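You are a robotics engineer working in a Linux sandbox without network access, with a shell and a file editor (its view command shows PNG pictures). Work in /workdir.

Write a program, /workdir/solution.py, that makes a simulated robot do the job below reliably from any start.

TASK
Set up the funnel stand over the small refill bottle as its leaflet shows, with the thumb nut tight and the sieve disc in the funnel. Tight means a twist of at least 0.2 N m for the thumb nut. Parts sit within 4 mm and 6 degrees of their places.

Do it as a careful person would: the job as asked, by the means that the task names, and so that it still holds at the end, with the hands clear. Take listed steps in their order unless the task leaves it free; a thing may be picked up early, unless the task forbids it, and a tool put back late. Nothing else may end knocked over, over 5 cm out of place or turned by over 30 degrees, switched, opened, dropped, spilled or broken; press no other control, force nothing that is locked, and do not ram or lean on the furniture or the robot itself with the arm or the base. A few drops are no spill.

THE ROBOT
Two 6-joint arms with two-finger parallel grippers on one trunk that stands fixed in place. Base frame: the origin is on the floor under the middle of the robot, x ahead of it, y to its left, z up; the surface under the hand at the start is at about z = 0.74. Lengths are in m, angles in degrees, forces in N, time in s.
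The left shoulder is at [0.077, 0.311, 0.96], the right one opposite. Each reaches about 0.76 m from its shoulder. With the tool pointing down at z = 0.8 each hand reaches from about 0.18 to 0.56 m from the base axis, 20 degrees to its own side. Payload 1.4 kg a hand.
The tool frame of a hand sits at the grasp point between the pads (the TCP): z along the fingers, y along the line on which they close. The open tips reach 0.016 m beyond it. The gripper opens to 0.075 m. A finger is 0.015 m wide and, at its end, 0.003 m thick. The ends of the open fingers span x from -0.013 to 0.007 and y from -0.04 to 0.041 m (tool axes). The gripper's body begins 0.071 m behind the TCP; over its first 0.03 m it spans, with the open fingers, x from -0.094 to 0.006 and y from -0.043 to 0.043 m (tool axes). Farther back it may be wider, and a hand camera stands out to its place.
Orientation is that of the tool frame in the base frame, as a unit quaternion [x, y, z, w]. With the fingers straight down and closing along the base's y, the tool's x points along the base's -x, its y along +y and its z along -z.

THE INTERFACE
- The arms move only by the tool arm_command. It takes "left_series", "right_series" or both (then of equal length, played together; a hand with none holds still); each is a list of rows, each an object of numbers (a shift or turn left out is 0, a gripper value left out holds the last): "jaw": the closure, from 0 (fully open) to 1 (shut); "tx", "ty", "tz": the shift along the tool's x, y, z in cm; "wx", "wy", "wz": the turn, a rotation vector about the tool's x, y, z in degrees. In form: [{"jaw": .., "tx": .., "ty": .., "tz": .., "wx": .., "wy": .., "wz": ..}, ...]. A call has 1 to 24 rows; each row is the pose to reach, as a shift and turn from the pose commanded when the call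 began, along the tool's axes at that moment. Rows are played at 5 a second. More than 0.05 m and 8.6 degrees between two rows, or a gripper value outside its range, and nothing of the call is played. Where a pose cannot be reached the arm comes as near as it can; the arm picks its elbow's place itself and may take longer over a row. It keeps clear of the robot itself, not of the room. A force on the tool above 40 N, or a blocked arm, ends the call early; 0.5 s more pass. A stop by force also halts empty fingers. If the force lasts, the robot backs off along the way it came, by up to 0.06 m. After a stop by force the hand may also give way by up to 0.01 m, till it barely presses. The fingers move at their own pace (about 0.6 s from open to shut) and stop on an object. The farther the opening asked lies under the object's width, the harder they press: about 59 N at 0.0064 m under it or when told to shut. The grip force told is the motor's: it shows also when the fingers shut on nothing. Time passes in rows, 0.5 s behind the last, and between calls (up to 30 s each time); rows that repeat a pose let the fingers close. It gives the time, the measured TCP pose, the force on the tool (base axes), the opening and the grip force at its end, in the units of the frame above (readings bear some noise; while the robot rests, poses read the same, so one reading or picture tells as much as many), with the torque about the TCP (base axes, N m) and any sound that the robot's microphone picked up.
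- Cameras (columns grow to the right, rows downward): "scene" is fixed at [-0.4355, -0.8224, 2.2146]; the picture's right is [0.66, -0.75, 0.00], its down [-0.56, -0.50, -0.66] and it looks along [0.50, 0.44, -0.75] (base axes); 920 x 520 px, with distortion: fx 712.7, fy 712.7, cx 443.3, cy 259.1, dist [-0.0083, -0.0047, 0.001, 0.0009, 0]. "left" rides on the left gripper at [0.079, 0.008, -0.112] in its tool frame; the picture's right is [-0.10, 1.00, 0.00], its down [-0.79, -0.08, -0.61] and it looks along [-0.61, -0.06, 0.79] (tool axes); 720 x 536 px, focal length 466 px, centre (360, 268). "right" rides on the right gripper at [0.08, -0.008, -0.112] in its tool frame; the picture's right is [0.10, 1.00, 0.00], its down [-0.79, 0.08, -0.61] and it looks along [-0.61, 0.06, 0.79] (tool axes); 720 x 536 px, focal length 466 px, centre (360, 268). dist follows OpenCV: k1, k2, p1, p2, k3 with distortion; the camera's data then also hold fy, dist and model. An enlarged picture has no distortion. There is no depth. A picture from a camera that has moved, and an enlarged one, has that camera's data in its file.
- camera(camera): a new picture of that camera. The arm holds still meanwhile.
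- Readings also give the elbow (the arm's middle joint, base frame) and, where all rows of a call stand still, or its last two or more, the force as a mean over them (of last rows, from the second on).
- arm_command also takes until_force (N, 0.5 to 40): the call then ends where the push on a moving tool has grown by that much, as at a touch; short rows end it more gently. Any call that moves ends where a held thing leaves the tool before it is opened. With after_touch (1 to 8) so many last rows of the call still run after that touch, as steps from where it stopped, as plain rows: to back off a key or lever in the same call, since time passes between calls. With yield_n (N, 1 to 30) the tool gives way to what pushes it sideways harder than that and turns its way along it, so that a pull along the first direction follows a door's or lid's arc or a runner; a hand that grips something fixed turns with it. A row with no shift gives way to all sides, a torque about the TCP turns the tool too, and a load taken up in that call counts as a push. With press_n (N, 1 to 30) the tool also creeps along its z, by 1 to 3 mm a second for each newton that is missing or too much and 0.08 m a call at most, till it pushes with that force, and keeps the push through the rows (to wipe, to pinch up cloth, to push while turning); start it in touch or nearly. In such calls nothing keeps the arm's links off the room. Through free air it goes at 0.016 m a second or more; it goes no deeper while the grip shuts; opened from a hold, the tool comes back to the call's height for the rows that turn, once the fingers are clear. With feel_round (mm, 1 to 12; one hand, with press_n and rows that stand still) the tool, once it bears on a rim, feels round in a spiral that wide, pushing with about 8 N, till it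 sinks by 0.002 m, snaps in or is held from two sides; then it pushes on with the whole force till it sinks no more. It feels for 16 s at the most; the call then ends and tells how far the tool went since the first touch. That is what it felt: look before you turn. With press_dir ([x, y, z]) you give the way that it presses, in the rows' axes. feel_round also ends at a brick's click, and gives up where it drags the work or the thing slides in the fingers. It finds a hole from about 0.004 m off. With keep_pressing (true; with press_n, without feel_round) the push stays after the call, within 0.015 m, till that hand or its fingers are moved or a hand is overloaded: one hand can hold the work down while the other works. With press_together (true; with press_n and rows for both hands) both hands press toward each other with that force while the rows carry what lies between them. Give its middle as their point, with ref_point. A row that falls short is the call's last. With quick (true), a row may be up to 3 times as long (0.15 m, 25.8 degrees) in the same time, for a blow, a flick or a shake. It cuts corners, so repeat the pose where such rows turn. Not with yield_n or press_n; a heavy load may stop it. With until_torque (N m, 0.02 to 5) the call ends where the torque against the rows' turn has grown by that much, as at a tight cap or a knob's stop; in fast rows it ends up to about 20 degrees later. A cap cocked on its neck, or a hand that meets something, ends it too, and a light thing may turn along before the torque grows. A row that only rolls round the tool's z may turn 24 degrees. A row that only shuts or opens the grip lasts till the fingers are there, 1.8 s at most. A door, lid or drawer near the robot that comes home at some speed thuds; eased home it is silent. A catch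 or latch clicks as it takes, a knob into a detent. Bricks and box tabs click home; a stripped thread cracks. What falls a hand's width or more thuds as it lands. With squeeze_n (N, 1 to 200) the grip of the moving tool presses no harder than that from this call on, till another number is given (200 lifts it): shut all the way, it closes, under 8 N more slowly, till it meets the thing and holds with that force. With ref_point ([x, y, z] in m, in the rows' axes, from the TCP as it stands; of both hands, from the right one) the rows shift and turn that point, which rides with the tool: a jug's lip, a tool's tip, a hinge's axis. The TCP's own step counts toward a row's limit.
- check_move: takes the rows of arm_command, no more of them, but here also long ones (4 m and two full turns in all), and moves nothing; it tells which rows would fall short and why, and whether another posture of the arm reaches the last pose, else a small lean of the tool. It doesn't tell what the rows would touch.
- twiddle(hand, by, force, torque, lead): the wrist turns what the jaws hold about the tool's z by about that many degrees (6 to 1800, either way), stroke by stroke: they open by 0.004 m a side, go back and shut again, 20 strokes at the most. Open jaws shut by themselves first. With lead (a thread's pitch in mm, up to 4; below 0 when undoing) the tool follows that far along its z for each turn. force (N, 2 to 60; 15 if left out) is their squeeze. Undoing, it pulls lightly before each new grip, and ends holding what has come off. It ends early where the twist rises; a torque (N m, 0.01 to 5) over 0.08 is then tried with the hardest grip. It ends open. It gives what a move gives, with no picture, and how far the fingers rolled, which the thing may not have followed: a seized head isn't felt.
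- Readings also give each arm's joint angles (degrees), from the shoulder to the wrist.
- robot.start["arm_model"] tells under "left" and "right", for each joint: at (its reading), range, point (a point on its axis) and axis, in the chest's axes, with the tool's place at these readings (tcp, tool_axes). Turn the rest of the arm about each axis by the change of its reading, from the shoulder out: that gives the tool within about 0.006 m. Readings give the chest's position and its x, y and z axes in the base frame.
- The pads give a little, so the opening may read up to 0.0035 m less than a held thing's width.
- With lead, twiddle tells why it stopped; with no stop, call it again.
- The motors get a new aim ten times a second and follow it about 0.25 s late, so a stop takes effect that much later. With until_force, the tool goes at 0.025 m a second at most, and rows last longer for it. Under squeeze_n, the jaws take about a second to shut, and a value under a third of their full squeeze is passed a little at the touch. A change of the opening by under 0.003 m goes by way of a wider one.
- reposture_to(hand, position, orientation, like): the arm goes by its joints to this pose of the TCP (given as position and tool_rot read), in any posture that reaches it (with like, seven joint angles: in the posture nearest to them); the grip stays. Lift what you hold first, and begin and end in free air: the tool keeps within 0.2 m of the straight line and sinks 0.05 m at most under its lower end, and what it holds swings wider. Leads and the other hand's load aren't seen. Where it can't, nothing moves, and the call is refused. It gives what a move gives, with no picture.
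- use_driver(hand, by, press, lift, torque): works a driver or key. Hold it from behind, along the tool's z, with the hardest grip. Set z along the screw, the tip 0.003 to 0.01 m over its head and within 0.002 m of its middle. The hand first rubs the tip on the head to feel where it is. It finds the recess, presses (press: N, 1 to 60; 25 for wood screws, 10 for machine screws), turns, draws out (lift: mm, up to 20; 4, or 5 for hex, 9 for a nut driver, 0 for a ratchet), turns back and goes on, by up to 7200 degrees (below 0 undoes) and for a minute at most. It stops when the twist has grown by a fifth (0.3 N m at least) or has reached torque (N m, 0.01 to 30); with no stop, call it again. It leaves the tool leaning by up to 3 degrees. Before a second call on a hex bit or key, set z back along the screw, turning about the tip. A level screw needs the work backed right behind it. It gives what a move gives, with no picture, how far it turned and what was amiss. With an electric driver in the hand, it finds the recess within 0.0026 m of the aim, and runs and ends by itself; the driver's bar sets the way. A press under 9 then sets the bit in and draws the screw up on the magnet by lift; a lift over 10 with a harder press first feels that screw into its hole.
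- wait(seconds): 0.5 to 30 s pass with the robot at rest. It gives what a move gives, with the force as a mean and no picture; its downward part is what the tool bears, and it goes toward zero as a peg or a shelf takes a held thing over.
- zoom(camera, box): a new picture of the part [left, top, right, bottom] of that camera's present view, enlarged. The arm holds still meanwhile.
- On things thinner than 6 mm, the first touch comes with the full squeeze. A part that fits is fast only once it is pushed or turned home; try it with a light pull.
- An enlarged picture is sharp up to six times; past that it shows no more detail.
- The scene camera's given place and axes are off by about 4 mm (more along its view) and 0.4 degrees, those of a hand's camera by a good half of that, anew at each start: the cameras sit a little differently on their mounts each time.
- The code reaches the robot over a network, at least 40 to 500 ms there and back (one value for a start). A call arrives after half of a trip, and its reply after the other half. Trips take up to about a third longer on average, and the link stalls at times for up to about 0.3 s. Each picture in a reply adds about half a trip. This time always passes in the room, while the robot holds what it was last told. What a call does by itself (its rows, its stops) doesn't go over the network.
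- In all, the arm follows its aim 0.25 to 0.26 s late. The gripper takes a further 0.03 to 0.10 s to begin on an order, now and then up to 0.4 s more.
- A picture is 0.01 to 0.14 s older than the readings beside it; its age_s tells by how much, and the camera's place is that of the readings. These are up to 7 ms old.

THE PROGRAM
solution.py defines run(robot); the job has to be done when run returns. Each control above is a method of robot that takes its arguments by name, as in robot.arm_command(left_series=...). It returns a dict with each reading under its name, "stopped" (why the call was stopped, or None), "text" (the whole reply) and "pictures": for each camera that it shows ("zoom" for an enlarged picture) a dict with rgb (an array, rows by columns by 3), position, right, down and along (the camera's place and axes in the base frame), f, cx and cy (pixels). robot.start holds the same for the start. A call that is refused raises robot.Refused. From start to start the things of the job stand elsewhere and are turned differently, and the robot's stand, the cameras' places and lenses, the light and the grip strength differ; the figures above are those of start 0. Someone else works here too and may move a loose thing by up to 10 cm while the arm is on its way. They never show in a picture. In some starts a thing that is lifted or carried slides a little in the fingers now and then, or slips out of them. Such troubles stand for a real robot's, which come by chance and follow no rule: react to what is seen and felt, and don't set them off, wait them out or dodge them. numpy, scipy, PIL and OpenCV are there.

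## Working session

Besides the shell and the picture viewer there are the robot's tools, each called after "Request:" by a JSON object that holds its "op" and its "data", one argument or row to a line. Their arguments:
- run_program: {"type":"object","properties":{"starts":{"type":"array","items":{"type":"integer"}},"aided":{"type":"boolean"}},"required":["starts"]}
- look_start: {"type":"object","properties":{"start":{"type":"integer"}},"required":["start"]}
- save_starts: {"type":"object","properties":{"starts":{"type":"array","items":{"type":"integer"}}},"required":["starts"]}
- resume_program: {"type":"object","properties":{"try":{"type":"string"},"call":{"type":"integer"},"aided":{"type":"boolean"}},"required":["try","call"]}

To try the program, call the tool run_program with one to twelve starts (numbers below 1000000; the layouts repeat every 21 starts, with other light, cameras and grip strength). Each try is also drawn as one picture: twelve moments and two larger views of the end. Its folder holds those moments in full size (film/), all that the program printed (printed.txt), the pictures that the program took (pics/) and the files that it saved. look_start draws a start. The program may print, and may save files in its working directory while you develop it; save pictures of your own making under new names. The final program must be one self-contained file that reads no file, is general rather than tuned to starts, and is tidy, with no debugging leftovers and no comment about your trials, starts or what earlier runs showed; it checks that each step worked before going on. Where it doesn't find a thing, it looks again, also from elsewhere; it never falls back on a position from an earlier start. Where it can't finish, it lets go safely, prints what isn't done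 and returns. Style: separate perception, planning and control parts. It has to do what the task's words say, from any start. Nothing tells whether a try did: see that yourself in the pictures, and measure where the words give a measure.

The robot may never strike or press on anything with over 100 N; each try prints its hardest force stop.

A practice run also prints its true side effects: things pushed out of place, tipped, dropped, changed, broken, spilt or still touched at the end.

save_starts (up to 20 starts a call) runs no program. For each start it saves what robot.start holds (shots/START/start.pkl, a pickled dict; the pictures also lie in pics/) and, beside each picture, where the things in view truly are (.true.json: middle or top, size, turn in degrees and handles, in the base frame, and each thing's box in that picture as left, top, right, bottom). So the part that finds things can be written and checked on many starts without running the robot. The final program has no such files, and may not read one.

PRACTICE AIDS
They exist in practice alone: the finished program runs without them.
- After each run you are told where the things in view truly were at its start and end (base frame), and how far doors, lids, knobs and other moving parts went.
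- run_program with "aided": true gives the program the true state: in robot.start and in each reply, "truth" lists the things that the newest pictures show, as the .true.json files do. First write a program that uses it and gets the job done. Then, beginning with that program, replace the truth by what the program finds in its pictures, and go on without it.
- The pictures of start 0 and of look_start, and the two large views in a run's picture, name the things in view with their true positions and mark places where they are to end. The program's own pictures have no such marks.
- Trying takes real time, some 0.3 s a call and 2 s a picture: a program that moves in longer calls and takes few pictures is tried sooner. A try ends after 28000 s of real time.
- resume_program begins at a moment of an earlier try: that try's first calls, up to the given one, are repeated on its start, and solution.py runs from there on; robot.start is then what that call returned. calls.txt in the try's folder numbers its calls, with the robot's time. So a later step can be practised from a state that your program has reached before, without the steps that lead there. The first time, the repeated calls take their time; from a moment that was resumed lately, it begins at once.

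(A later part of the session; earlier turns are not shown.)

```bash
cd /workdir && ls -la . dev tmp runs | head -120
```

```text
.:
total 76
drwxr-xr-x  8 agent agent  4096 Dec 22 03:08 .
drwxr-xr-x 22 root  root   4096 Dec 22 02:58 ..
drwxr-xr-x  2 agent agent  4096 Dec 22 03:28 dev
-rw-r--r--  1 agent agent 31727 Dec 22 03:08 layouts.json
drwxr-xr-x  2 agent agent  4096 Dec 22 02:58 pics
drwxr-xr-x 15 agent agent  4096 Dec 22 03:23 runs
drwxr-xr-x 32 agent agent  4096 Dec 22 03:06 shots
-rw-r--r--  1 agent agent  6090 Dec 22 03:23 solution.py
drwxr-xr-x  3 agent agent  4096 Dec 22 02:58 start0
drwxr-xr-x  2 agent agent  4096 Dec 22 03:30 tmp

dev:
total 56
drwxr-xr-x 2 agent agent  4096 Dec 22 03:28 .
drwxr-xr-x 8 agent agent  4096 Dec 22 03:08 ..
-rw-r--r-- 1 agent agent 10849 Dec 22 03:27 eng.py
-rw-r--r-- 1 agent agent  5688 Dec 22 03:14 exp006.py
-rw-r--r-- 1 agent agent  5854 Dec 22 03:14 exp007.py
-rw-r--r-- 1 agent agent  4242 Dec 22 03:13 lib0.py
-rw-r--r-- 1 agent agent  6244 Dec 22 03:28 shapes0.py
-rw-r--r-- 1 agent agent   833 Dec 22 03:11 vis.py

runs:
total 60
drwxr-xr-x 15 agent agent 4096 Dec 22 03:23 .
drwxr-xr-x  8 agent agent 4096 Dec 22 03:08 ..
drwxr-xr-x  4 agent agent 4096 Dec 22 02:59 001_start0
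drwxr-xr-x  4 agent agent 4096 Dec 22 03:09 004_start15
drwxr-xr-x  4 agent agent 4096 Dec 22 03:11 005_start12
drwxr-xr-x  4 agent agent 4096 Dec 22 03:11 005_start15
drwxr-xr-x  4 agent agent 4096 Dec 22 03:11 005_start19
drwxr-xr-x  4 agent agent 4096 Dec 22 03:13 006_start14
drwxr-xr-x  4 agent agent 4096 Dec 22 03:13 006_start15
drwxr-xr-x  4 agent agent 4096 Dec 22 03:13 006_start7
drwxr-xr-x  4 agent agent 4096 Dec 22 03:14 007_start15
drwxr-xr-x  4 agent agent 4096 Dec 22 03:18 008_start15
drwxr-xr-x  4 agent agent 4096 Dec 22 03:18 008_start7
drwxr-xr-x  4 agent agent 4096 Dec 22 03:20 009_start15
drwxr-xr-x  4 agent agent 4096 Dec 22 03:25 010_start19

tmp:
total 3984
drwxr-xr-x 2 agent agent    4096 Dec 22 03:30 .
drwxr-xr-x 8 agent agent    4096 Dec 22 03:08 ..
-rw-r--r-- 1 agent agent 1661381 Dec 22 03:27 a.png
-rw-r--r-- 1 agent agent 1325515 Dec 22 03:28 b.png
-rw-r--r-- 1 agent agent  149046 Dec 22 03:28 kin.pkl
-rw-r--r-- 1 agent agent  449869 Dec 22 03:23 left.png
-rw-r--r-- 1 agent agent  440995 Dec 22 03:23 right.png
-rw-r--r-- 1 agent agent     590 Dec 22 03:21 t1.py
-rw-r--r-- 1 agent agent    1000 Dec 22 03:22 t2.py
-rw-r--r-- 1 agent agent     860 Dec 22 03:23 t3.py
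-rw-r--r-- 1 agent agent    1140 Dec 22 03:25 t4.py
-rw-r--r-- 1 agent agent    1324 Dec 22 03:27 t5.py
-rw-r--r-- 1 agent agent    1978 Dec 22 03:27 t6.py
-rw-r--r-- 1 agent agent     810 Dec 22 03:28 t7.py
-rw-r--r-- 1 agent agent    2564 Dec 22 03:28 t8.py
-rw-r--r-- 1 agent agent    1110 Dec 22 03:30 t9.py
```

```bash
cd /workdir && cat dev/lib0.py && cat dev/eng.py
```

```text
import numpy as np, pickle, time
from scipy.spatial.transform import Rotation as Rot
np.set_printoptions(precision=4,suppress=True,linewidth=200)
def rv(v): return Rot.from_rotvec(v).as_matrix()
def logR(R): return Rot.from_matrix(R).as_rotvec()
def pose(p,R):
    T=np.eye(4);T[:3,:3]=R;T[:3,3]=p;return T
DOWN=np.diag([-1.,1,-1])
def toolR(yaw,lean=0):
    return rv([0,0,np.radians(yaw)])@rv([0,-np.radians(lean),0])@DOWN
LIM=np.array([[-148,173],[-88,118],[2,175],[-88,88],[2,178],[-118,118.]])
def ik(hand,T):
    sg=1 if hand=='left' else -1
    R=T[:3,:3];W=T[:3,3]+R@[-0.044,0,-0.1663]-[0.06,0.3*sg,0.96]
    az=np.arctan2(W[1],W[0]);er=np.array([np.cos(az),np.sin(az),0]);n=np.array([-er[1],er[0],0])
    z=R[:,2];s=z@n;d=z-s*n;d/=np.linalg.norm(d)
    pitch=np.arctan2(d@er,d[2])%(2*np.pi)
    a5=np.cross(d,n)
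    roll=np.arctan2(np.cross(-a5,R[:,0])@z,-a5@R[:,0])
    P=W-0.074*d;r=P@er-0.02;h=P[2];D=np.hypot(r,h)
    c=(D*D-0.264**2-0.2522**2)/(2*0.264*0.2522)
    if abs(c)>1: return None
    e=np.arccos(c);q2=np.arctan2(r,h)-np.arctan2(0.2522*np.sin(e),0.264+0.2522*np.cos(e))
    q3=e+np.radians(13.76)
    return np.degrees([-sg*az,q2,q3,pitch-q2-q3,np.pi/2+sg*np.arcsin(s),-sg*roll])
def margin(hand,T):
    q=ik(hand,T)
    if q is None: return -99
    return min((q-LIM[:,0]).min(),(LIM[:,1]-q).min(),q[2]-13.76)
class Arm:
    def __init__(s,robot,hand):
        s.robot=robot;s.hand=hand;s.take(robot.start);s.cmd=s.T.copy()
    def take(s,r):
        h=s.hand;s.r=r
        s.T=pose(r[h+'_position'],Rot.from_quat(r[h+'_tool_rot']).as_matrix())
        s.f=np.array(r[h+'_ft_force']);s.m=np.array(r[h+'_wrist_torque']);s.w=r[h+'_grip_width'];s.gf=r[h+'_grip_force']
        s.q=np.delete(r[h+'_joint angles'],2)
    def play(s,Ts,jaw=None,**kw):
        for i in range(0,len(Ts),24):
            rows=[]
            for T in Ts[i:i+24]:
                D=np.linalg.inv(s.cmd)@T;t=D[:3,3]*100;w=np.degrees(logR(D[:3,:3]))
                row=dict(zip(('tx','ty','tz','wx','wy','wz'),map(float,[*t,*w])))
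                if jaw is not None: row['jaw']=jaw
                rows.append(row)
            r=s.robot.arm_command(**{s.hand+'_series':rows},**kw)
            s.take(r);s.cmd=T.copy()
            if r['stopped']:
                print('STOPPED',r['stopped']);s.cmd=s.T.copy();break
        return r
    def line(s,T,step=0.03,ang=6,hold=0,**kw):
        d=T[:3,3]-s.cmd[:3,3];w=logR(T[:3,:3]@s.cmd[:3,:3].T)
        n=int(max(1,np.ceil(np.linalg.norm(d)/step),np.ceil(np.degrees(np.linalg.norm(w))/ang)))
        return s.play([pose(s.cmd[:3,3]+d*k/n,rv(w*k/n)@s.cmd[:3,:3]) for k in range(1,n+1)]+[T]*hold,**kw)
    def err(s,T):
        return T[:3,3]-s.T[:3,3],logR(T[:3,:3]@s.T[:3,:3].T)
    def say(s,tag,T=None):
        e,w=s.err(s.cmd if T is None else T)
        print(f"{tag} t={s.r['time']:.1f} p={s.T[:3,3]} e={(e*1000).round(1)} w={np.degrees(w).round(1)} f={s.f} m={s.m} q={s.q} g={s.w},{s.gf}")
    def settle(s,T,n=3,gain=1,say=False,**kw):
        for i in range(n):
            e,w=s.err(T)
            s.line(pose(s.cmd[:3,3]+gain*e,rv(gain*w)@s.cmd[:3,:3]),**kw)
            if say: s.say('  settle',T)
def lookT(target,yaw,lean,dist,up=0.0):
    R=toolR(yaw,lean)
    al=rv([0,np.radians(up),0])@np.array([-0.61,0,0.79])
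    return pose(np.array(target)-R@al*dist-R@[0.08,0,-0.112],R)
def proj(c,P):
    d=np.atleast_2d(P)-c['position'];x=d@c['right']/(d@c['along']);y=d@c['down']/(d@c['along'])
    return np.c_[c['cx']+c['f']*x,c['cy']+c.get('fy',c['f'])*y]
def zoom_at(robot,name,c,P,size):
    u,v=proj(c,P)[0];h,w=c['rgb'].shape[:2]
    r=size*c['f']/np.linalg.norm(np.array(P)-c['position'])/2
    r=max(r,h/12);rx=r*w/h
    u=min(max(u,rx),w-rx);v=min(max(v,r),h-r)
    return robot.zoom(camera=name,box=[int(u-rx),int(v-r),int(u+rx),int(v+r)])
HANDPTS=np.array([[0,.04,.016],[0,-.04,.016],[-.094,.045,-.071],[-.094,-.045,-.071],[.1,0,-.112],[.08,0,-.09],[0,.06,-.071],[0,-.06,-.071]])
def low(T): return (HANDPTS@T[:3,:3].T+T[:3,3])[:,2].min()
def safe_go(A,T,zs=0.98):
    a=A.cmd.copy();b=T.copy()
    a[2,3]+=max(0,zs-low(a));b[2,3]+=max(0,zs-low(b))
    if a[2,3]>A.cmd[2,3]+1e-4: A.line(a,step=0.04)
    A.line(b,step=0.04,ang=8)
    if b[2,3]>T[2,3]+1e-4: A.line(T,step=0.03)
import numpy as np, cv2
from scipy.spatial.transform import Rotation as Rot
def rv(v): return Rot.from_rotvec(v).as_matrix()
def logR(R): return Rot.from_matrix(R).as_rotvec()
def pose(p=(0,0,0),R=np.eye(3)):
    T=np.eye(4);T[:3,:3]=R;T[:3,3]=p;return T
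def unit(v): return v/(np.linalg.norm(v,axis=-1,keepdims=True)+1e-15)
def moved(T,d): return pose(T[:3,3]+d[:3],rv(d[3:])@T[:3,:3])
def diff(A,B): return np.r_[A[:3,3]-B[:3,3],logR(A[:3,:3]@B[:3,:3].T)]
def apply(T,P): return np.asarray(P)@T[:3,:3].T+T[:3,3]
inv=np.linalg.inv

def lathe(profile,at=(0,0),n=40):
    """profile rows: r,z,round,weight (mm), running with the solid on the left (bottom, outside, top)"""
    a=np.arange(n)*2*np.pi/n;k=1/np.cos(np.pi/n)
    rings=[np.c_[at[0]+r*k*np.cos(a),at[1]+r*k*np.sin(a),np.full(n,z)] for r,z,*_ in profile]
    return np.array(rings)/1000,[p[2]/1000 for p in profile],[p[3] for p in profile],0,0
def prism(profile,at=(0,0),corner=0,w=1):
    """profile rows: hx,hy,z,round,weight"""
    s=np.array([[1,1],[-1,1],[-1,-1],[1,-1]])
    rings=[np.c_[at+s*[a,b],np.full(4,z)] for a,b,z,*_ in profile]
    return np.array(rings)/1000,[p[3]/1000 for p in profile],[p[4] for p in profile],corner/1000,w
def box(hx,hy,z0,z1,at=(0,0),rd=0,w=1,wb=None):
    return prism([(0,0,z0,0,0),(hx,hy,z0,rd,w if wb is None else wb),(hx,hy,z1,rd,w),(0,0,z1,0,0)],at,rd,w)

class Shape:
    def __init__(s,*lofts):
        Q=[];E=[]
        for V,rd,wt,corner,wl in lofts:
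            nx=np.roll(V,-1,1);q=np.stack([V[:-1],nx[:-1],nx[1:],V[1:]],2)
            N=unit(np.cross(q[:,:,2]-q[:,:,0],q[:,:,3]-q[:,:,1]));n=V.shape[1]
            Q.append(q.reshape(-1,4,3));one=np.ones((n,1))
            for i in range(1,len(V)-1):
                E.append(np.hstack([V[i],nx[i],N[i-1],N[i],one*rd[i],one*wt[i]]))
            for i in range(len(V)-1):
                if abs(V[i,0,2]-V[i+1,0,2])>1e-9:
                    E.append(np.hstack([V[i],V[i+1],N[i],np.roll(N[i],1,0),one*corner,one*wl]))
        s.Q=np.concatenate(Q);E=np.vstack(E)
        s.A,s.B,s.N1,s.N2=E[:,0:3],E[:,3:6],E[:,6:9],E[:,9:12];s.rd=E[:,12];s.w=E[:,13]
    def points(s,ids,t,eye):
        A,B,N1,N2=s.A[ids],s.B[ids],s.N1[ids],s.N2[ids]
        P=A+(B-A)*t[:,None];D=unit(B-A);v=eye-P
        sil=((N1*v).sum(1)*(N2*v).sum(1)<0);bis=unit(N1+N2)
        m=unit(np.cross(D,v));m*=np.sign((m*bis).sum(1))[:,None]
        m=np.where(sil[:,None],m,bis)
        Pr=P+s.rd[ids,None]*(m-(N1+N2)/(1+(N1*N2).sum(1))[:,None])
        return P,Pr,D,sil
    def select(s,eye,step):
        v=eye-(s.A+s.B)/2;a=(s.N1*v).sum(1);b=(s.N2*v).sum(1)
        ids=np.flatnonzero((a*b<0)|((s.w>0)&(a>0)&(b>0)))
        n=np.maximum(1,np.round(np.linalg.norm(s.B[ids]-s.A[ids],axis=1)/step)).astype(int)
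        t=(np.arange(n.sum())-np.repeat(np.cumsum(n)-n,n)+0.5)/np.repeat(n,n)
        return np.repeat(ids,n),t
    def hides(s,eye,P,slack=3e-4):
        Q=s.Q-eye;N=np.cross(Q[:,2]-Q[:,0],Q[:,3]-Q[:,1]);k=(N*Q[:,0]).sum(1)
        Q,N,k=Q[k<0],N[k<0],k[k<0];d=P-eye
        ok=(d*(1-slack/np.linalg.norm(d,axis=1))[:,None])@N.T<k
        for i in range(4): ok&=d@np.cross(Q[:,i],Q[:,(i+1)%4]).T<=0
        return ok.any(1)

class View:
    def __init__(s,c,T=None):
        s.rgb=c['rgb'];s.f=np.array([c['f'],c.get('fy',c['f'])]);s.c=np.array([c['cx'],c['cy']])-0.5
        R=np.c_[c['right'],c['down'],c['along']];U,_,Vt=np.linalg.svd(R)
        s.T=pose(c['position'],U@Vt) if T is None else T
        if c.get('dist') is not None:
            K=np.array([[s.f[0],0,s.c[0]],[0,s.f[1],s.c[1]],[0,0,1]]);s.rgb=cv2.undistort(s.rgb,K,np.array(c['dist'],float))
        s.soft=cv2.GaussianBlur(s.rgb.astype(np.float32)+12,(0,0),0.8);s.log=np.log(s.soft)
        s.size=np.array(s.rgb.shape[1::-1])
    def pix(s,P):
        X=(np.asarray(P)-s.T[:3,3])@s.T[:3,:3];return X[...,:2]/np.maximum(X[...,2:],1e-4)*s.f+s.c
    def ray(s,uv):
        x=(np.asarray(uv,float)-s.c)/s.f
        return np.concatenate([x,np.ones(x.shape[:-1]+(1,))],-1)@s.T[:3,:3].T
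    def onplane(s,uv,z):
        d=s.ray(uv);return s.T[:3,3]+d*((z-s.T[2,3])/d[...,2])[...,None]

def outline(shape,T,view,blockers=(),gap=7):
    eye=apply(inv(T),view.T[:3,3])
    ids,t=shape.select(eye,gap*np.linalg.norm(eye)/view.f[0])
    P,Pr,D,sil=shape.points(ids,t,eye)
    uv=view.pix(apply(T,Pr))
    ok=((uv>3)&(uv<view.size-4)).all(1)
    ok[ok]=~shape.hides(eye,P[ok])
    for b,Tb in blockers:
        ok[ok]=~b.hides(apply(inv(Tb),view.T[:3,3]),apply(inv(Tb)@T,P[ok]))
    w=np.where(sil,np.where(shape.w[ids]<0,-shape.w[ids],np.maximum(shape.w[ids],0.7)),shape.w[ids]*0.7)
    tan=unit(view.pix(apply(T,Pr+D*1e-4))-uv)
    return dict(ids=ids[ok],t=t[ok],P=Pr[ok],uv=uv[ok],n=np.c_[-tan[ok,1],tan[ok,0]],w=w[ok],sil=sil[ok])

def profile(view,uv,n,reach):
    k=np.arange(-reach-2,reach+3,dtype=np.float32);tan=np.c_[n[:,1],-n[:,0]];acc=0
    for a in (-2,0,2):
        m=((uv+a*tan)[:,None]+k[None,:,None]*n[:,None]).astype(np.float32)
        acc=acc+cv2.remap(view.soft,m[...,0],m[...,1],cv2.INTER_LINEAR,borderMode=cv2.BORDER_REPLICATE)
    g=(acc[:,2:]-acc[:,:-2])/2
    return np.linalg.norm(g,axis=2),contrast(g/acc[:,1:-1])
def contrast(g):
    m=g.mean(-1,keepdims=True)
    return np.sqrt(m[...,0]**2+3*((g-m)**2).sum(-1))
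def match(view,o,reach):
    g,rel=profile(view,o['uv'],o['n'],reach);rel=rel[:,1:-1];c=g[:,1:-1];k=np.arange(-reach,reach+1)
    peak=(c>=g[:,:-2])&(c>g[:,2:])
    st=rel/(rel+0.03)
    j=(peak*st*np.exp(-0.5*(k/(0.6*reach))**2)).argmax(1);i=np.arange(len(j))
    a,b,d=g[i,j],g[i,j+1],g[i,j+2]
    off=k[j]+np.clip(0.5*(a-d)/np.minimum(a-2*b+d,-1e-9),-.5,.5)
    b=rel[i,j]
    return off,peak[i,j]*b*b/(b*b+0.015**2)
def slide(view,o,reach):
    q=max(1,reach//14);L=view.log
    if q>1: L=cv2.resize(cv2.GaussianBlur(L,(0,0),0.5*q),None,fx=1/q,fy=1/q,interpolation=cv2.INTER_AREA)
    gx=cv2.Sobel(L,cv2.CV_32F,1,0,scale=1/8);gy=cv2.Sobel(L,cv2.CV_32F,0,1,scale=1/8)
    r=reach//q;k=np.arange(-r,r+1,dtype=np.float32);sx,sy=[a.ravel() for a in np.meshgrid(k,k)]
    uv=((o['uv']+0.5)/q-0.5).astype(np.float32);mx=uv[:,:1]+sx;my=uv[:,1:]+sy
    X=cv2.remap(gx,mx,my,cv2.INTER_LINEAR);Y=cv2.remap(gy,mx,my,cv2.INTER_LINEAR);n=o['n'].astype(np.float32)[:,None,None]
    def mag(g):
        m=g.mean(2,keepdims=True);return np.sqrt(m[...,0]**2+3*((g-m)**2).sum(2))
    a=mag(X*n[...,0]+Y*n[...,1]);b=mag(X*n[...,1]-Y*n[...,0])
    sc=o['w']@(np.maximum(a-1.5*b,0)/(a+0.04))/o['w'].sum();j=sc.argmax()
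    return np.array([sx[j],sy[j]])*q,sc[j]
def jac(view,T,o):
    W=apply(T,o['P']);X=(W-view.T[:3,3])@view.T[:3,:3];a=o['n']*view.f/X[:,2:]
    g=np.c_[a,-(a*X[:,:2]).sum(1)/X[:,2]]@view.T[:3,:3].T
    return np.c_[g,np.cross(W-T[:3,3],g)]
def fit(shape,T0,views,sig,blockers=(),search=0,reaches=(12,8,6,4,3,3)):
    T=T0.copy();Pi=np.diag(1/np.array(sig,float)**2)
    if search:
        o=outline(shape,T,views[0],blockers,10)
        if len(o['w'])>5:
            dist=np.linalg.norm(T[:3,3]-views[0].T[:3,3])
            sh,_=slide(views[0],o,int(search*views[0].f[0]/dist)+2)
            J=jac(views[0],T,o);w=o['w']/o['w'].sum()*10
            T=moved(T,np.linalg.solve(J.T*w@J+Pi,J.T*w@(o['n']@sh)))
    for reach in reaches:
        rows=[]
        for v in views:
            o=outline(shape,T,v,blockers)
            if len(o['w']): off,st=match(v,o,reach);rows.append(np.c_[jac(v,T,o),off,st,o['w']])
        if not rows: return T,np.zeros((6,6)),0
        rows=np.vstack(rows);J,off,st,w0=rows[:,:6],rows[:,6],rows[:,7],rows[:,8];d=np.zeros(6);e=diff(T0,T)
        for it in range(6):
            r=off-J@d;w=w0*st/(1+(r/(reach*(0.5 if it<2 else 0.22)))**2)**2
            H=J.T*w@J/4;d=np.linalg.solve(H+Pi,J.T*w@off/4+Pi@e)
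        T=moved(T,d)
    return T,H,float(w0@(st*(abs(r)<1.5))/w0.sum())
def draw(view,items,blockers=(),im=None):
    if im is None: im=np.ascontiguousarray(view.rgb[:,:,::-1])
    for (sh,T),col in zip(items,[(0,255,0),(255,0,255),(255,255,0),(0,255,255)]*5):
        for p in outline(sh,T,view,blockers)['uv']: cv2.circle(im,(int(p[0]*8),int(p[1]*8)),7,col,-1,cv2.LINE_AA,3)
    return im
class Wire:
    def __init__(s,*lines):
        s.A=np.vstack([l[:-1] for l in lines]);s.B=np.vstack([l[1:] for l in lines]);s.w=np.ones(len(s.A))
    def points(s,ids,t,eye):
        P=s.A[ids]+(s.B[ids]-s.A[ids])*t[:,None];return P,P,unit(s.B[ids]-s.A[ids]),np.ones(len(ids),bool)
    def select(s,eye,step):
        n=np.maximum(2,np.round(np.linalg.norm(s.B-s.A,axis=1)/step)).astype(int)
        return np.repeat(np.arange(len(n)),n),(np.arange(n.sum())-np.repeat(np.cumsum(n)-n,n)+0.5)/np.repeat(n,n)
    def hides(s,eye,P): return np.zeros(len(P),bool)
def peaks(view,o,reach):
    """for each sample and each whole offset: the nearest edge's offset and strength"""
    g,rel=profile(view,o['uv'],o['n'],reach);a,b,c=g[:,:-2],g[:,1:-1],g[:,2:];rel=rel[:,1:-1]
    k=np.arange(-reach,reach+1)
    near=cv2.dilate(b,np.ones((1,7),np.uint8))
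    peak=(b>=a)&(b>c)&(rel>0.006)&(b>0.3*near)
    at=k+np.clip(0.5*(a-c)/np.minimum(a-2*b+c,-1e-9),-.5,.5)
    st=peak*rel**2/(rel**2+0.018**2)
    j=(st[:,None,:]/(1+(k[:,None]-k)**2/6.)).argmax(2)
    return np.take_along_axis(at,j,1),np.take_along_axis(st,j,1)
def refine(shape,T,T0,Pi,views,blockers,span,tries):
    J=[];AT=[];ST=[];W=[]
    reach=int(np.clip(max(span*v.f[0]/np.linalg.norm(T[:3,3]-v.T[:3,3]) for v in views),3,30))+2
    for v in views:
        o=outline(shape,T,v,blockers)
        if len(o['w']): at,st=peaks(v,o,reach);J.append(jac(v,T,o));AT.append(at);ST.append(st);W.append(o['w'])
    if not J: return T,np.zeros((6,6)),0.
    J,AT,ST,W=map(np.concatenate,(J,AT,ST,W));e=diff(T0,T);i=np.arange(len(W))
    C=inv(J.T@J/len(W)/(0.3*reach)**2+Pi)
    d=np.random.default_rng(0).normal(size=(tries,6))@np.linalg.cholesky(C).T;d[0]=0
    JJ=(J[:,:,None]*J[:,None,:]).reshape(-1,36)
    for scale in (4,3,2.5,2,1.5,1.2,1.2):
        m=d@J.T;k=np.clip(np.round(m).astype(int)+reach,0,2*reach);off=AT[i,k]
        w=W*ST[i,k]/(1+((off-m)/scale)**2)**2
        H=(w@JJ).reshape(-1,6,6)/4
        d=np.linalg.solve(H+Pi,((w*off)@J/4+Pi@e)[...,None])[...,0]
    s=(W*ST[i,k]*np.exp(-0.5*((off-d@J.T)/1.0)**2)).sum(1)/W.sum()
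    b=(s-0.004*(((d-e)@Pi)*(d-e)).sum(1)).argmax()
    return moved(T,d[b]),H[b],s[b]
def fit(shape,T0,views,sig,blockers=(),search=0,reaches=None):
    T=T0.copy();Pi=np.diag(1/np.array(sig,float)**2)
    if search:
        o=outline(shape,T,views[0],blockers,10)
        if len(o['w'])>5:
            dist=np.linalg.norm(T[:3,3]-views[0].T[:3,3])
            sh,_=slide(views[0],o,int(search*views[0].f[0]/dist)+2)
            J=jac(views[0],T,o);w=o['w']/o['w'].sum()*10
            T=moved(T,np.linalg.solve(J.T*w@J+Pi,J.T*w@(o['n']@sh)))
    for span,tries in ((0.008,150),(0.004,100),(0.001,1)):
        T,H,s=refine(shape,T,T0,Pi,views,blockers,span,tries)
    return T,H,s
```

```bash
cd /workdir && cat dev/shapes0.py dev/vis.py && cat tmp/t8.py tmp/t9.py
```

```text
from eng import *
def base(p):
    return Shape(box(95,55,p['z0'],p['h'],rd=p['rd'],wb=-0.3),
      lathe([(p['ro'],p['h']-1,0,0),(p['ro'],p['h'],0,.3),(p['ro'],p['rh'],0.1,1),(p['ri'],p['rh'],0.1,1),(p['ri'],p['h'],0,.3),(p['ri'],p['h']-1,0,0)],(p['cx'],0)),
      prism([(p['so'],p['so'],p['h']-1,0,0),(p['so'],p['so'],p['h'],0,.3),(p['so'],p['so'],p['sh'],p['srd'],1),(p['si'],p['si'],p['sh'],0,1),(p['si'],p['si'],p['h'],0,0),(0,0,p['h'],0,0)],(p['sx'],0),p['srd']))
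BASE=dict(z0=1.5,h=18,rd=3,ro=33.2,ri=29.8,rh=22,cx=35,so=13.2,si=8.3,sh=68,sx=-60,srd=0.3)
def cup(p): return Shape(lathe([(0,0,0,0),(29,0,p['rb'],-.4),(29,p['h'],p['rd'],1),(p['ri'],p['h'],p['rd'],1),(p['ri'],p['fl'],0,.5),(0,p['fl'],0,0)]))
CUP=dict(rb=1,h=18,rd=.4,ri=26.3,fl=2.5)
def bottle(p): return Shape(lathe([(0,0,0,0),(25,0,p['rb'],-.4),(25,p['a'],0,1.5),(25,p['b'],0,1.5),(25,p['c'],0,1.5),(25,p['d'],0,1.5),(25,p['sh'],0,0),(p['rn'],p['nz'],0,0),(p['rn'],p['h'],.3,.6),(p['ri'],p['h'],0,0),(p['ri'],100,0,0),(0,100,0,0)]))
BOTTLE=dict(rb=4,a=29.5,b=36,c=62.5,d=69,sh=85,rn=12.5,nz=106,h=125,ri=11)
def sieve(p): return Shape(lathe([(0,0,0,0),(25,0,p['rd'],-.4),(25,p['t'],p['rd'],1),(p['rm'],p['t'],0,1),(p['rk'],p['t'],0,.3),(p['rk'],p['h'],p['kd'],0),(0,p['h'],0,0)]))
SIEVE=dict(rd=.8,t=4,rm=21.8,rk=6,h=30,kd=2)
def nut(p): return Shape(lathe([(0,0,0,0),(8,0,0,0),(8,p['z'],0,0),(p['r'],p['z'],0,-.7),(p['r'],14,0,1),(p['ri'],14,0,1),(p['ri'],1,0,0),(0,1,0,0)],n=24))
NUT=dict(z=3,r=13.2,ri=3)
def funnel(p): return Shape(lathe([(0,0,0,0),(p['r0'],0,.5,-.5),(p['r1'],p['z1'],0,0),(p['r2'],p['z2'],0,0),(29,p['z2'],.5,-1),(29,p['h'],p['rd'],1),(p['ri'],p['h'],p['rd'],1),(p['ri'],p['zl'],0,.3),(p['rl'],p['zl'],0,.6),(p['rl'],p['zl']-2,0,0),(3,32,0,0),(0,32,0,0)]))
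FUNNEL=dict(r0=4.5,r1=6,z1=30,r2=22,z2=62,h=79,rd=.4,ri=26,zl=65,rl=20)
def arm(p): return Shape(prism([(p['hi'],p['hi'],1,0,0),(p['hi'],p['hi'],0,0,.5),(p['ho'],p['ho'],0,p['rd'],-.5),(p['ho'],p['ho'],12,p['rd'],1),(p['hi'],p['hi'],12,0,1),(p['hi'],p['hi'],1,0,0)],corner=p['rd']),
    box(27,p['sw'],p['s0'],p['s1'],at=(37,0),rd=p['rd'],wb=-.5),
    lathe([(p['ri'],p['r0']+1,0,0),(p['ri'],p['r0'],0,-.7),(34,p['r0'],p['rd'],-.5),(34,p['r1'],p['rd'],1),(p['ri'],p['r1'],p['rd'],1),(p['ri'],p['r0']+1,0,0)],(p['cx'],0)))
ARM=dict(hi=5.3,ho=13,rd=.5,sw=8,s0=1,s1=11,ri=25,r0=1,r1=11,cx=95)
def post(p): return Shape(box(8,8,0,p['h'],rd=p['rd']),box(p['t'],p['t'],p['h']-1,p['th'],rd=p['trd']),lathe([(p['r'],p['th']-1,0,0),(p['r'],190,p['tip'],0),(0,190,0,0)],n=16))
POST=dict(h=162,rd=.4,t=4.8,th=173,trd=1,r=3,tip=1.5)
def holder(p): return Shape(box(85,40,0,p['h'],rd=p['rd'],wb=-.3),
    prism([(p['bx'],p['bx'],p['h']-1,0,0),(p['bx'],p['bx'],p['h'],0,.5),(p['bx'],p['bx'],p['bh'],.5,1),(p['bi'],p['bi'],p['bh'],0,.5),(p['bi'],p['bi'],14,0,0),(0,0,14,0,0)],(50,0),.5),
    lathe([(p['ro'],p['h']-1,0,0),(p['ro'],p['h'],0,1),(p['ro'],80,.5,1),(p['ri'],80,.5,1),(p['ri'],15,0,0),(0,15,0,0)],(p['cx'],0)))
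HOLDER=dict(h=12,rd=2,bx=18,bh=38,bi=9.5,ro=30,ri=25,cx=-45)
def fingers(p,w):
    out=[]
    for sg in (1,-1):
        R=[]
        for yo,zf,xb,zb in ((0,-66,p['x0'],-66),(p['y0'],-66,p['x0'],-66),(p['y1'],p['z1'],p['x1'],-40),(p['y2'],p['z2'],p['x2'],-12),(p['y3'],p['z3'],p['x3'],p['zb']),(0,p['z3'],p['x3'],p['zb'])):
            r=np.array([[p['xf'],0,zf],[p['xf'],yo,zf],[xb,min(yo,2),zb],[xb,0,zb]])/1000+[0,w/2,0]
            R.append(r if sg>0 else r[::-1]*[1,-1,1])
        out.append((np.array(R),[0]*6,[0]*6,0,0))
    return Shape(*out)
FING=dict(xf=6.3,x0=-70,y0=23,y1=22.3,z1=-55,x1=-43,y2=6.6,z2=-14.7,x2=-26,y3=1.3,z3=10,x3=-6.6,zb=13)
BODY=Shape(box(52,75,-105,-61,at=(-44,0)))
def calib(mk,p,free,obs,reaches=(10,8,6,4,3,3,3),sig=(.03,.03,.03,.1,.1,.1),psig=1.0,pull=False):
    """obs: list of [[(view,blockers,args)],T,(T0)]"""
    p=dict(p);p0=dict(p);Pi=np.diag(1/np.array(sig)**2)
    for reach in reaches:
        blocks=[];cache={}
        for ob in obs:
            rows=[];T=ob[1]
            for v,bl,args in ob[0]:
                if args not in cache: cache[args]=mk(p,*args),[mk({**p,k:p[k]+0.02},*args) for k in free]
                sh,alt=cache[args]
                o=outline(sh,T,v,bl)
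                if not len(o['w']): continue
                off,st=match(v,o,reach);J=jac(v,T,o);eye=apply(inv(T),v.T[:3,3])
                K=np.array([((v.pix(apply(T,a.points(o['ids'],o['t'],eye)[1]))-o['uv'])*o['n']).sum(1)/0.02 for a in alt]).T
                K[abs(K).max(1)>40]=0;rows.append((J,K,off,st*o['w'],off.copy()))
            blocks.append([np.concatenate(x) for x in zip(*rows)]+[diff(ob[2],T) if pull else np.zeros(6)])
        for it in range(6):
            S=np.eye(len(free))/psig**2;b=np.array([p0[k]-p[k] for k in free])/psig**2;keep=[]
            for B in blocks:
                J,K,off,w0,r,e=B;w=w0/(1+(r/(reach*(0.5 if it<2 else 0.3)))**2)**2/4
                Hi=inv(J.T*w@J+Pi);C=J.T*w@K;g=J.T*w@off+Pi@e
                S+=K.T*w@K-C.T@Hi@C;b+=K.T*w@off-C.T@Hi@g;keep.append((Hi,C,g))
            dp=np.linalg.solve(S,b);ds=[Hi@(g-C@dp) for Hi,C,g in keep]
            for B,d in zip(blocks,ds): B[4]=B[2]-B[0]@d-B[1]@dp
        for k,x in zip(free,dp): p[k]+=x
        for ob,d in zip(obs,ds): ob[1]=moved(ob[1],d)
    print(' '.join(f'{k}={p[k]:.2f}~{s:.2f}' for k,s in zip(free,np.sqrt(np.diag(inv(S))))),'med|r|',np.median(np.abs(np.concatenate([B[4] for B in blocks]))).round(2))
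    return p
def wire(p,w):
    l=np.array([[p['x1'],p['y1'],-45],[p['x2'],p['y2'],p['z2']],[p['x3'],p['y3'],p['z3']],[p['x3'],p['g'],p['z3']],[p['x4'],p['g'],p['z4']],[p['x5'],p['g'],-8],[p['x6'],p['g'],-35]])/1000+[0,w/2,0]
    return Wire(l,l*[1,-1,1]) if w>0.01 else Wire(l[:4],l[:4]*[1,-1,1])
WIRE=dict(x1=7,y1=18,x2=7,y2=6.4,z2=-16,x3=6.5,y3=1.5,z3=10.5,g=0,x4=-6.6,z4=13,x5=-22,x6=-38)
def finger_block(w):
    out=[]
    for sg in (1,-1):
        R=[]
        for yo,z,xb in ((None,-66,-62),(25,-66,-62),(25,-55,-54),(8,-15,-29),(3,14.5,-8),(None,14.5,-8)):
            r=np.array([[8,-1,z],[8,yo,z],[xb,yo,z],[xb,-1,z]]) if yo else np.array([[0,0,z]]*4)
            r=r/1000+[0,w/2,0];R.append(r if sg>0 else r[::-1]*[1,-1,1])
        out.append((np.array(R),[0]*6,[0]*6,0,0))
    return Shape(*out,box(52,75,-105,-61,at=(-44,0)))
import cv2,numpy as np
def mosaic(ims,cols,size=None,path='tmp/a.png',labels=None):
    """ims: BGR images; size=(w,h) of each tile"""
    if size is None: size=ims[0].shape[1::-1]
    out=[]
    for i,im in enumerate(ims):
        s=min(size[0]/im.shape[1],size[1]/im.shape[0])
        im=cv2.resize(np.ascontiguousarray(im),(int(im.shape[1]*s),int(im.shape[0]*s)),interpolation=cv2.INTER_AREA if s<1 else cv2.INTER_LINEAR)
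        t=np.zeros((size[1],size[0],3),np.uint8);t[:im.shape[0],:im.shape[1]]=im
        if labels: cv2.putText(t,str(labels[i]),(3,14),0,0.5,(0,255,255),1,cv2.LINE_AA)
        out.append(t)
    while len(out)%cols: out.append(np.zeros_like(out[0]))
    cv2.imwrite(path,np.vstack([np.hstack(out[i:i+cols]) for i in range(0,len(out),cols)]))
def sq(im):
    h,w=im.shape[:2];return im[:,w//2-h//2:w//2+h//2]
import sys;sys.path.insert(0,'dev')
from eng import *
import pickle
from scipy.optimize import least_squares
np.set_printoptions(precision=2,suppress=True,linewidth=200)
D=pickle.load(open('tmp/kin.pkl','rb'))
def axes(hand,q):
    sg=1 if hand=='left' else -1;q=np.radians(q);az=-sg*q[0];ez=np.array([0,0,1.])
    er=np.array([np.cos(az),np.sin(az),0]);n=np.cross(ez,er);d=lambda a:np.sin(a)*er+np.cos(a)*ez
    p1=np.array([0.06,0.3*sg,0.96]);p2=p1+0.02*er;p3=p2+0.264*d(q[1]);p4=p3+0.2522*d(q[1]+q[2]-np.radians(13.76));dd=d(q[1]+q[2]+q[3]);p5=p4+0.074*dd
    a5=np.cross(dd,n);z=rv(a5*sg*(q[4]-np.pi/2))@dd
    return np.array([p1,p2,p3,p4,p5,p5]),np.array([ez,n,n,n,a5,z])
def grav(P,A,T):
    ms=[(1.0,(P[1]+P[2])/2,2),(1.0,(P[2]+P[3])/2,3),(0.4,(P[3]+P[4])/2,4),(0.35,P[4],5),(0.6,apply(T,[-0.04,0,-0.09]),6)]
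    return np.array([sum(m*A[j]@np.cross(c-P[j],[0,0,-9.81]) for m,c,k in ms if j<k) for j in range(6)])
def model(o,x,terms):
    P,A=axes(o['hand'],o['q']);dq=x[:6].copy();i=12
    g=grav(P,A,o['T']);sg=np.array([-1,1,1,1,1,-1]) if o['hand']=='left' else np.array([1,1,1,1,-1,1]);q=np.radians(o['q'])*sg
    for t in terms:
        f={'grav':g,'dir':np.sign(o['q']-o['q0'])*sg,'sin':np.sin(q),'cos':np.cos(q),'lin':q-np.radians([0,30,80,40,90,0])*sg,'sgng':np.tanh(g*20),'lag':np.zeros(6)}.get(t)
        if f is not None: dq+=x[i:i+6]*f
        i+=6
    M=np.eye(4);i=12
    for j in range(6):
        R=rv(A[j]*dq[j]);M=M@pose(P[j]-R@P[j],R)
    T=M@o['T']
    for t in terms:
        if t=='base': T=pose(P[0]+x[i:i+3]-rv(x[i+3:i+6])@P[0],rv(x[i+3:i+6]))@T
        if t=='tool': T=T@pose(x[i:i+3],rv(x[i+3:i+6]))
        i+=6
    return T@pose(x[6:9],rv(x[9:12]))@inv(o['T'])@o['C']
def run(O,terms):
    def res(x,raw=False):
        r=[]
        for o in O:
            pred=o['C']@inv(model(o,x,terms))@o['B'];e=diff(o['seen'],pred)
            r.append(e if raw else np.linalg.cholesky(inv(inv(o['H'])*0.3+np.diag([3e-4]*3+[1e-3]*3)**2)).T@e)
        return np.array(r) if raw else np.r_[np.concatenate(r),x[:6]/0.1,x[6:9]/0.0015,x[9:12]/0.003,x[12:]/0.05]
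    s=least_squares(res,np.zeros(12+6*len(terms)),x_scale=0.01);r=res(s.x,True)
    print(terms,'cost',round(s.cost),'rms',r.std(0)*[1e3,1e3,1e3,57,57,57],'\n     off',np.degrees(s.x[:6]),'mount',s.x[6:9]*1e3,np.degrees(s.x[9:12]),'rest',np.degrees(s.x[12:]))
if __name__=='__main__':
  for s,h in ((15,'right'),(7,'left')):
    O=[o for o in D if o['s']==s and o['hand']==h];print(s,h)
    for terms in ([],['grav'],['dir'],['lin'],['base'],['tool'],['grav','dir']): run(O,terms)
import sys;sys.path.insert(0,'tmp')
from t8 import *
def run(O,terms,show=False):
    Ls=[np.linalg.cholesky(inv(inv(o['H'])*0.1+np.diag([2e-4]*3+[5e-4]*3)**2)).T for o in O]
    def res(x,raw=False):
        r=[]
        for o,L in zip(O,Ls):
            pred=o['C']@inv(model(o,x,terms))@o['B'];e=diff(o['seen'],pred)
            r.append(e if raw else L@e)
        return np.array(r) if raw else np.r_[np.concatenate(r),x[:6]/0.1,x[6:9]/0.001,x[9:12]/0.002,x[12:]/0.03]
    s=least_squares(res,np.zeros(12+6*len(terms)),x_scale=0.01,loss='soft_l1');r=res(s.x,True)
    print(terms,'cost',round(s.cost),'mad',1.48*np.median(abs(r),0)*[1e3,1e3,1e3,57,57,57],'\n     off',np.degrees(s.x[:6]),'mount',s.x[6:9]*1e3,np.degrees(s.x[9:12]),'rest',np.degrees(s.x[12:]))
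    if show: print(np.c_[r*[1e3,1e3,1e3,57,57,57],[o['q'] for o in O]].round(1))
for s,h in ((15,'right'),(15,'left'),(7,'right'),(7,'left')):
    O=[o for o in D if o['s']==s and o['hand']==h];print(s,h)
    for terms in ([],['grav','base'],['grav','dir','base'],['sin','cos','grav']): run(O,terms,s==7 and h=='left' and terms==['grav','base'])
```

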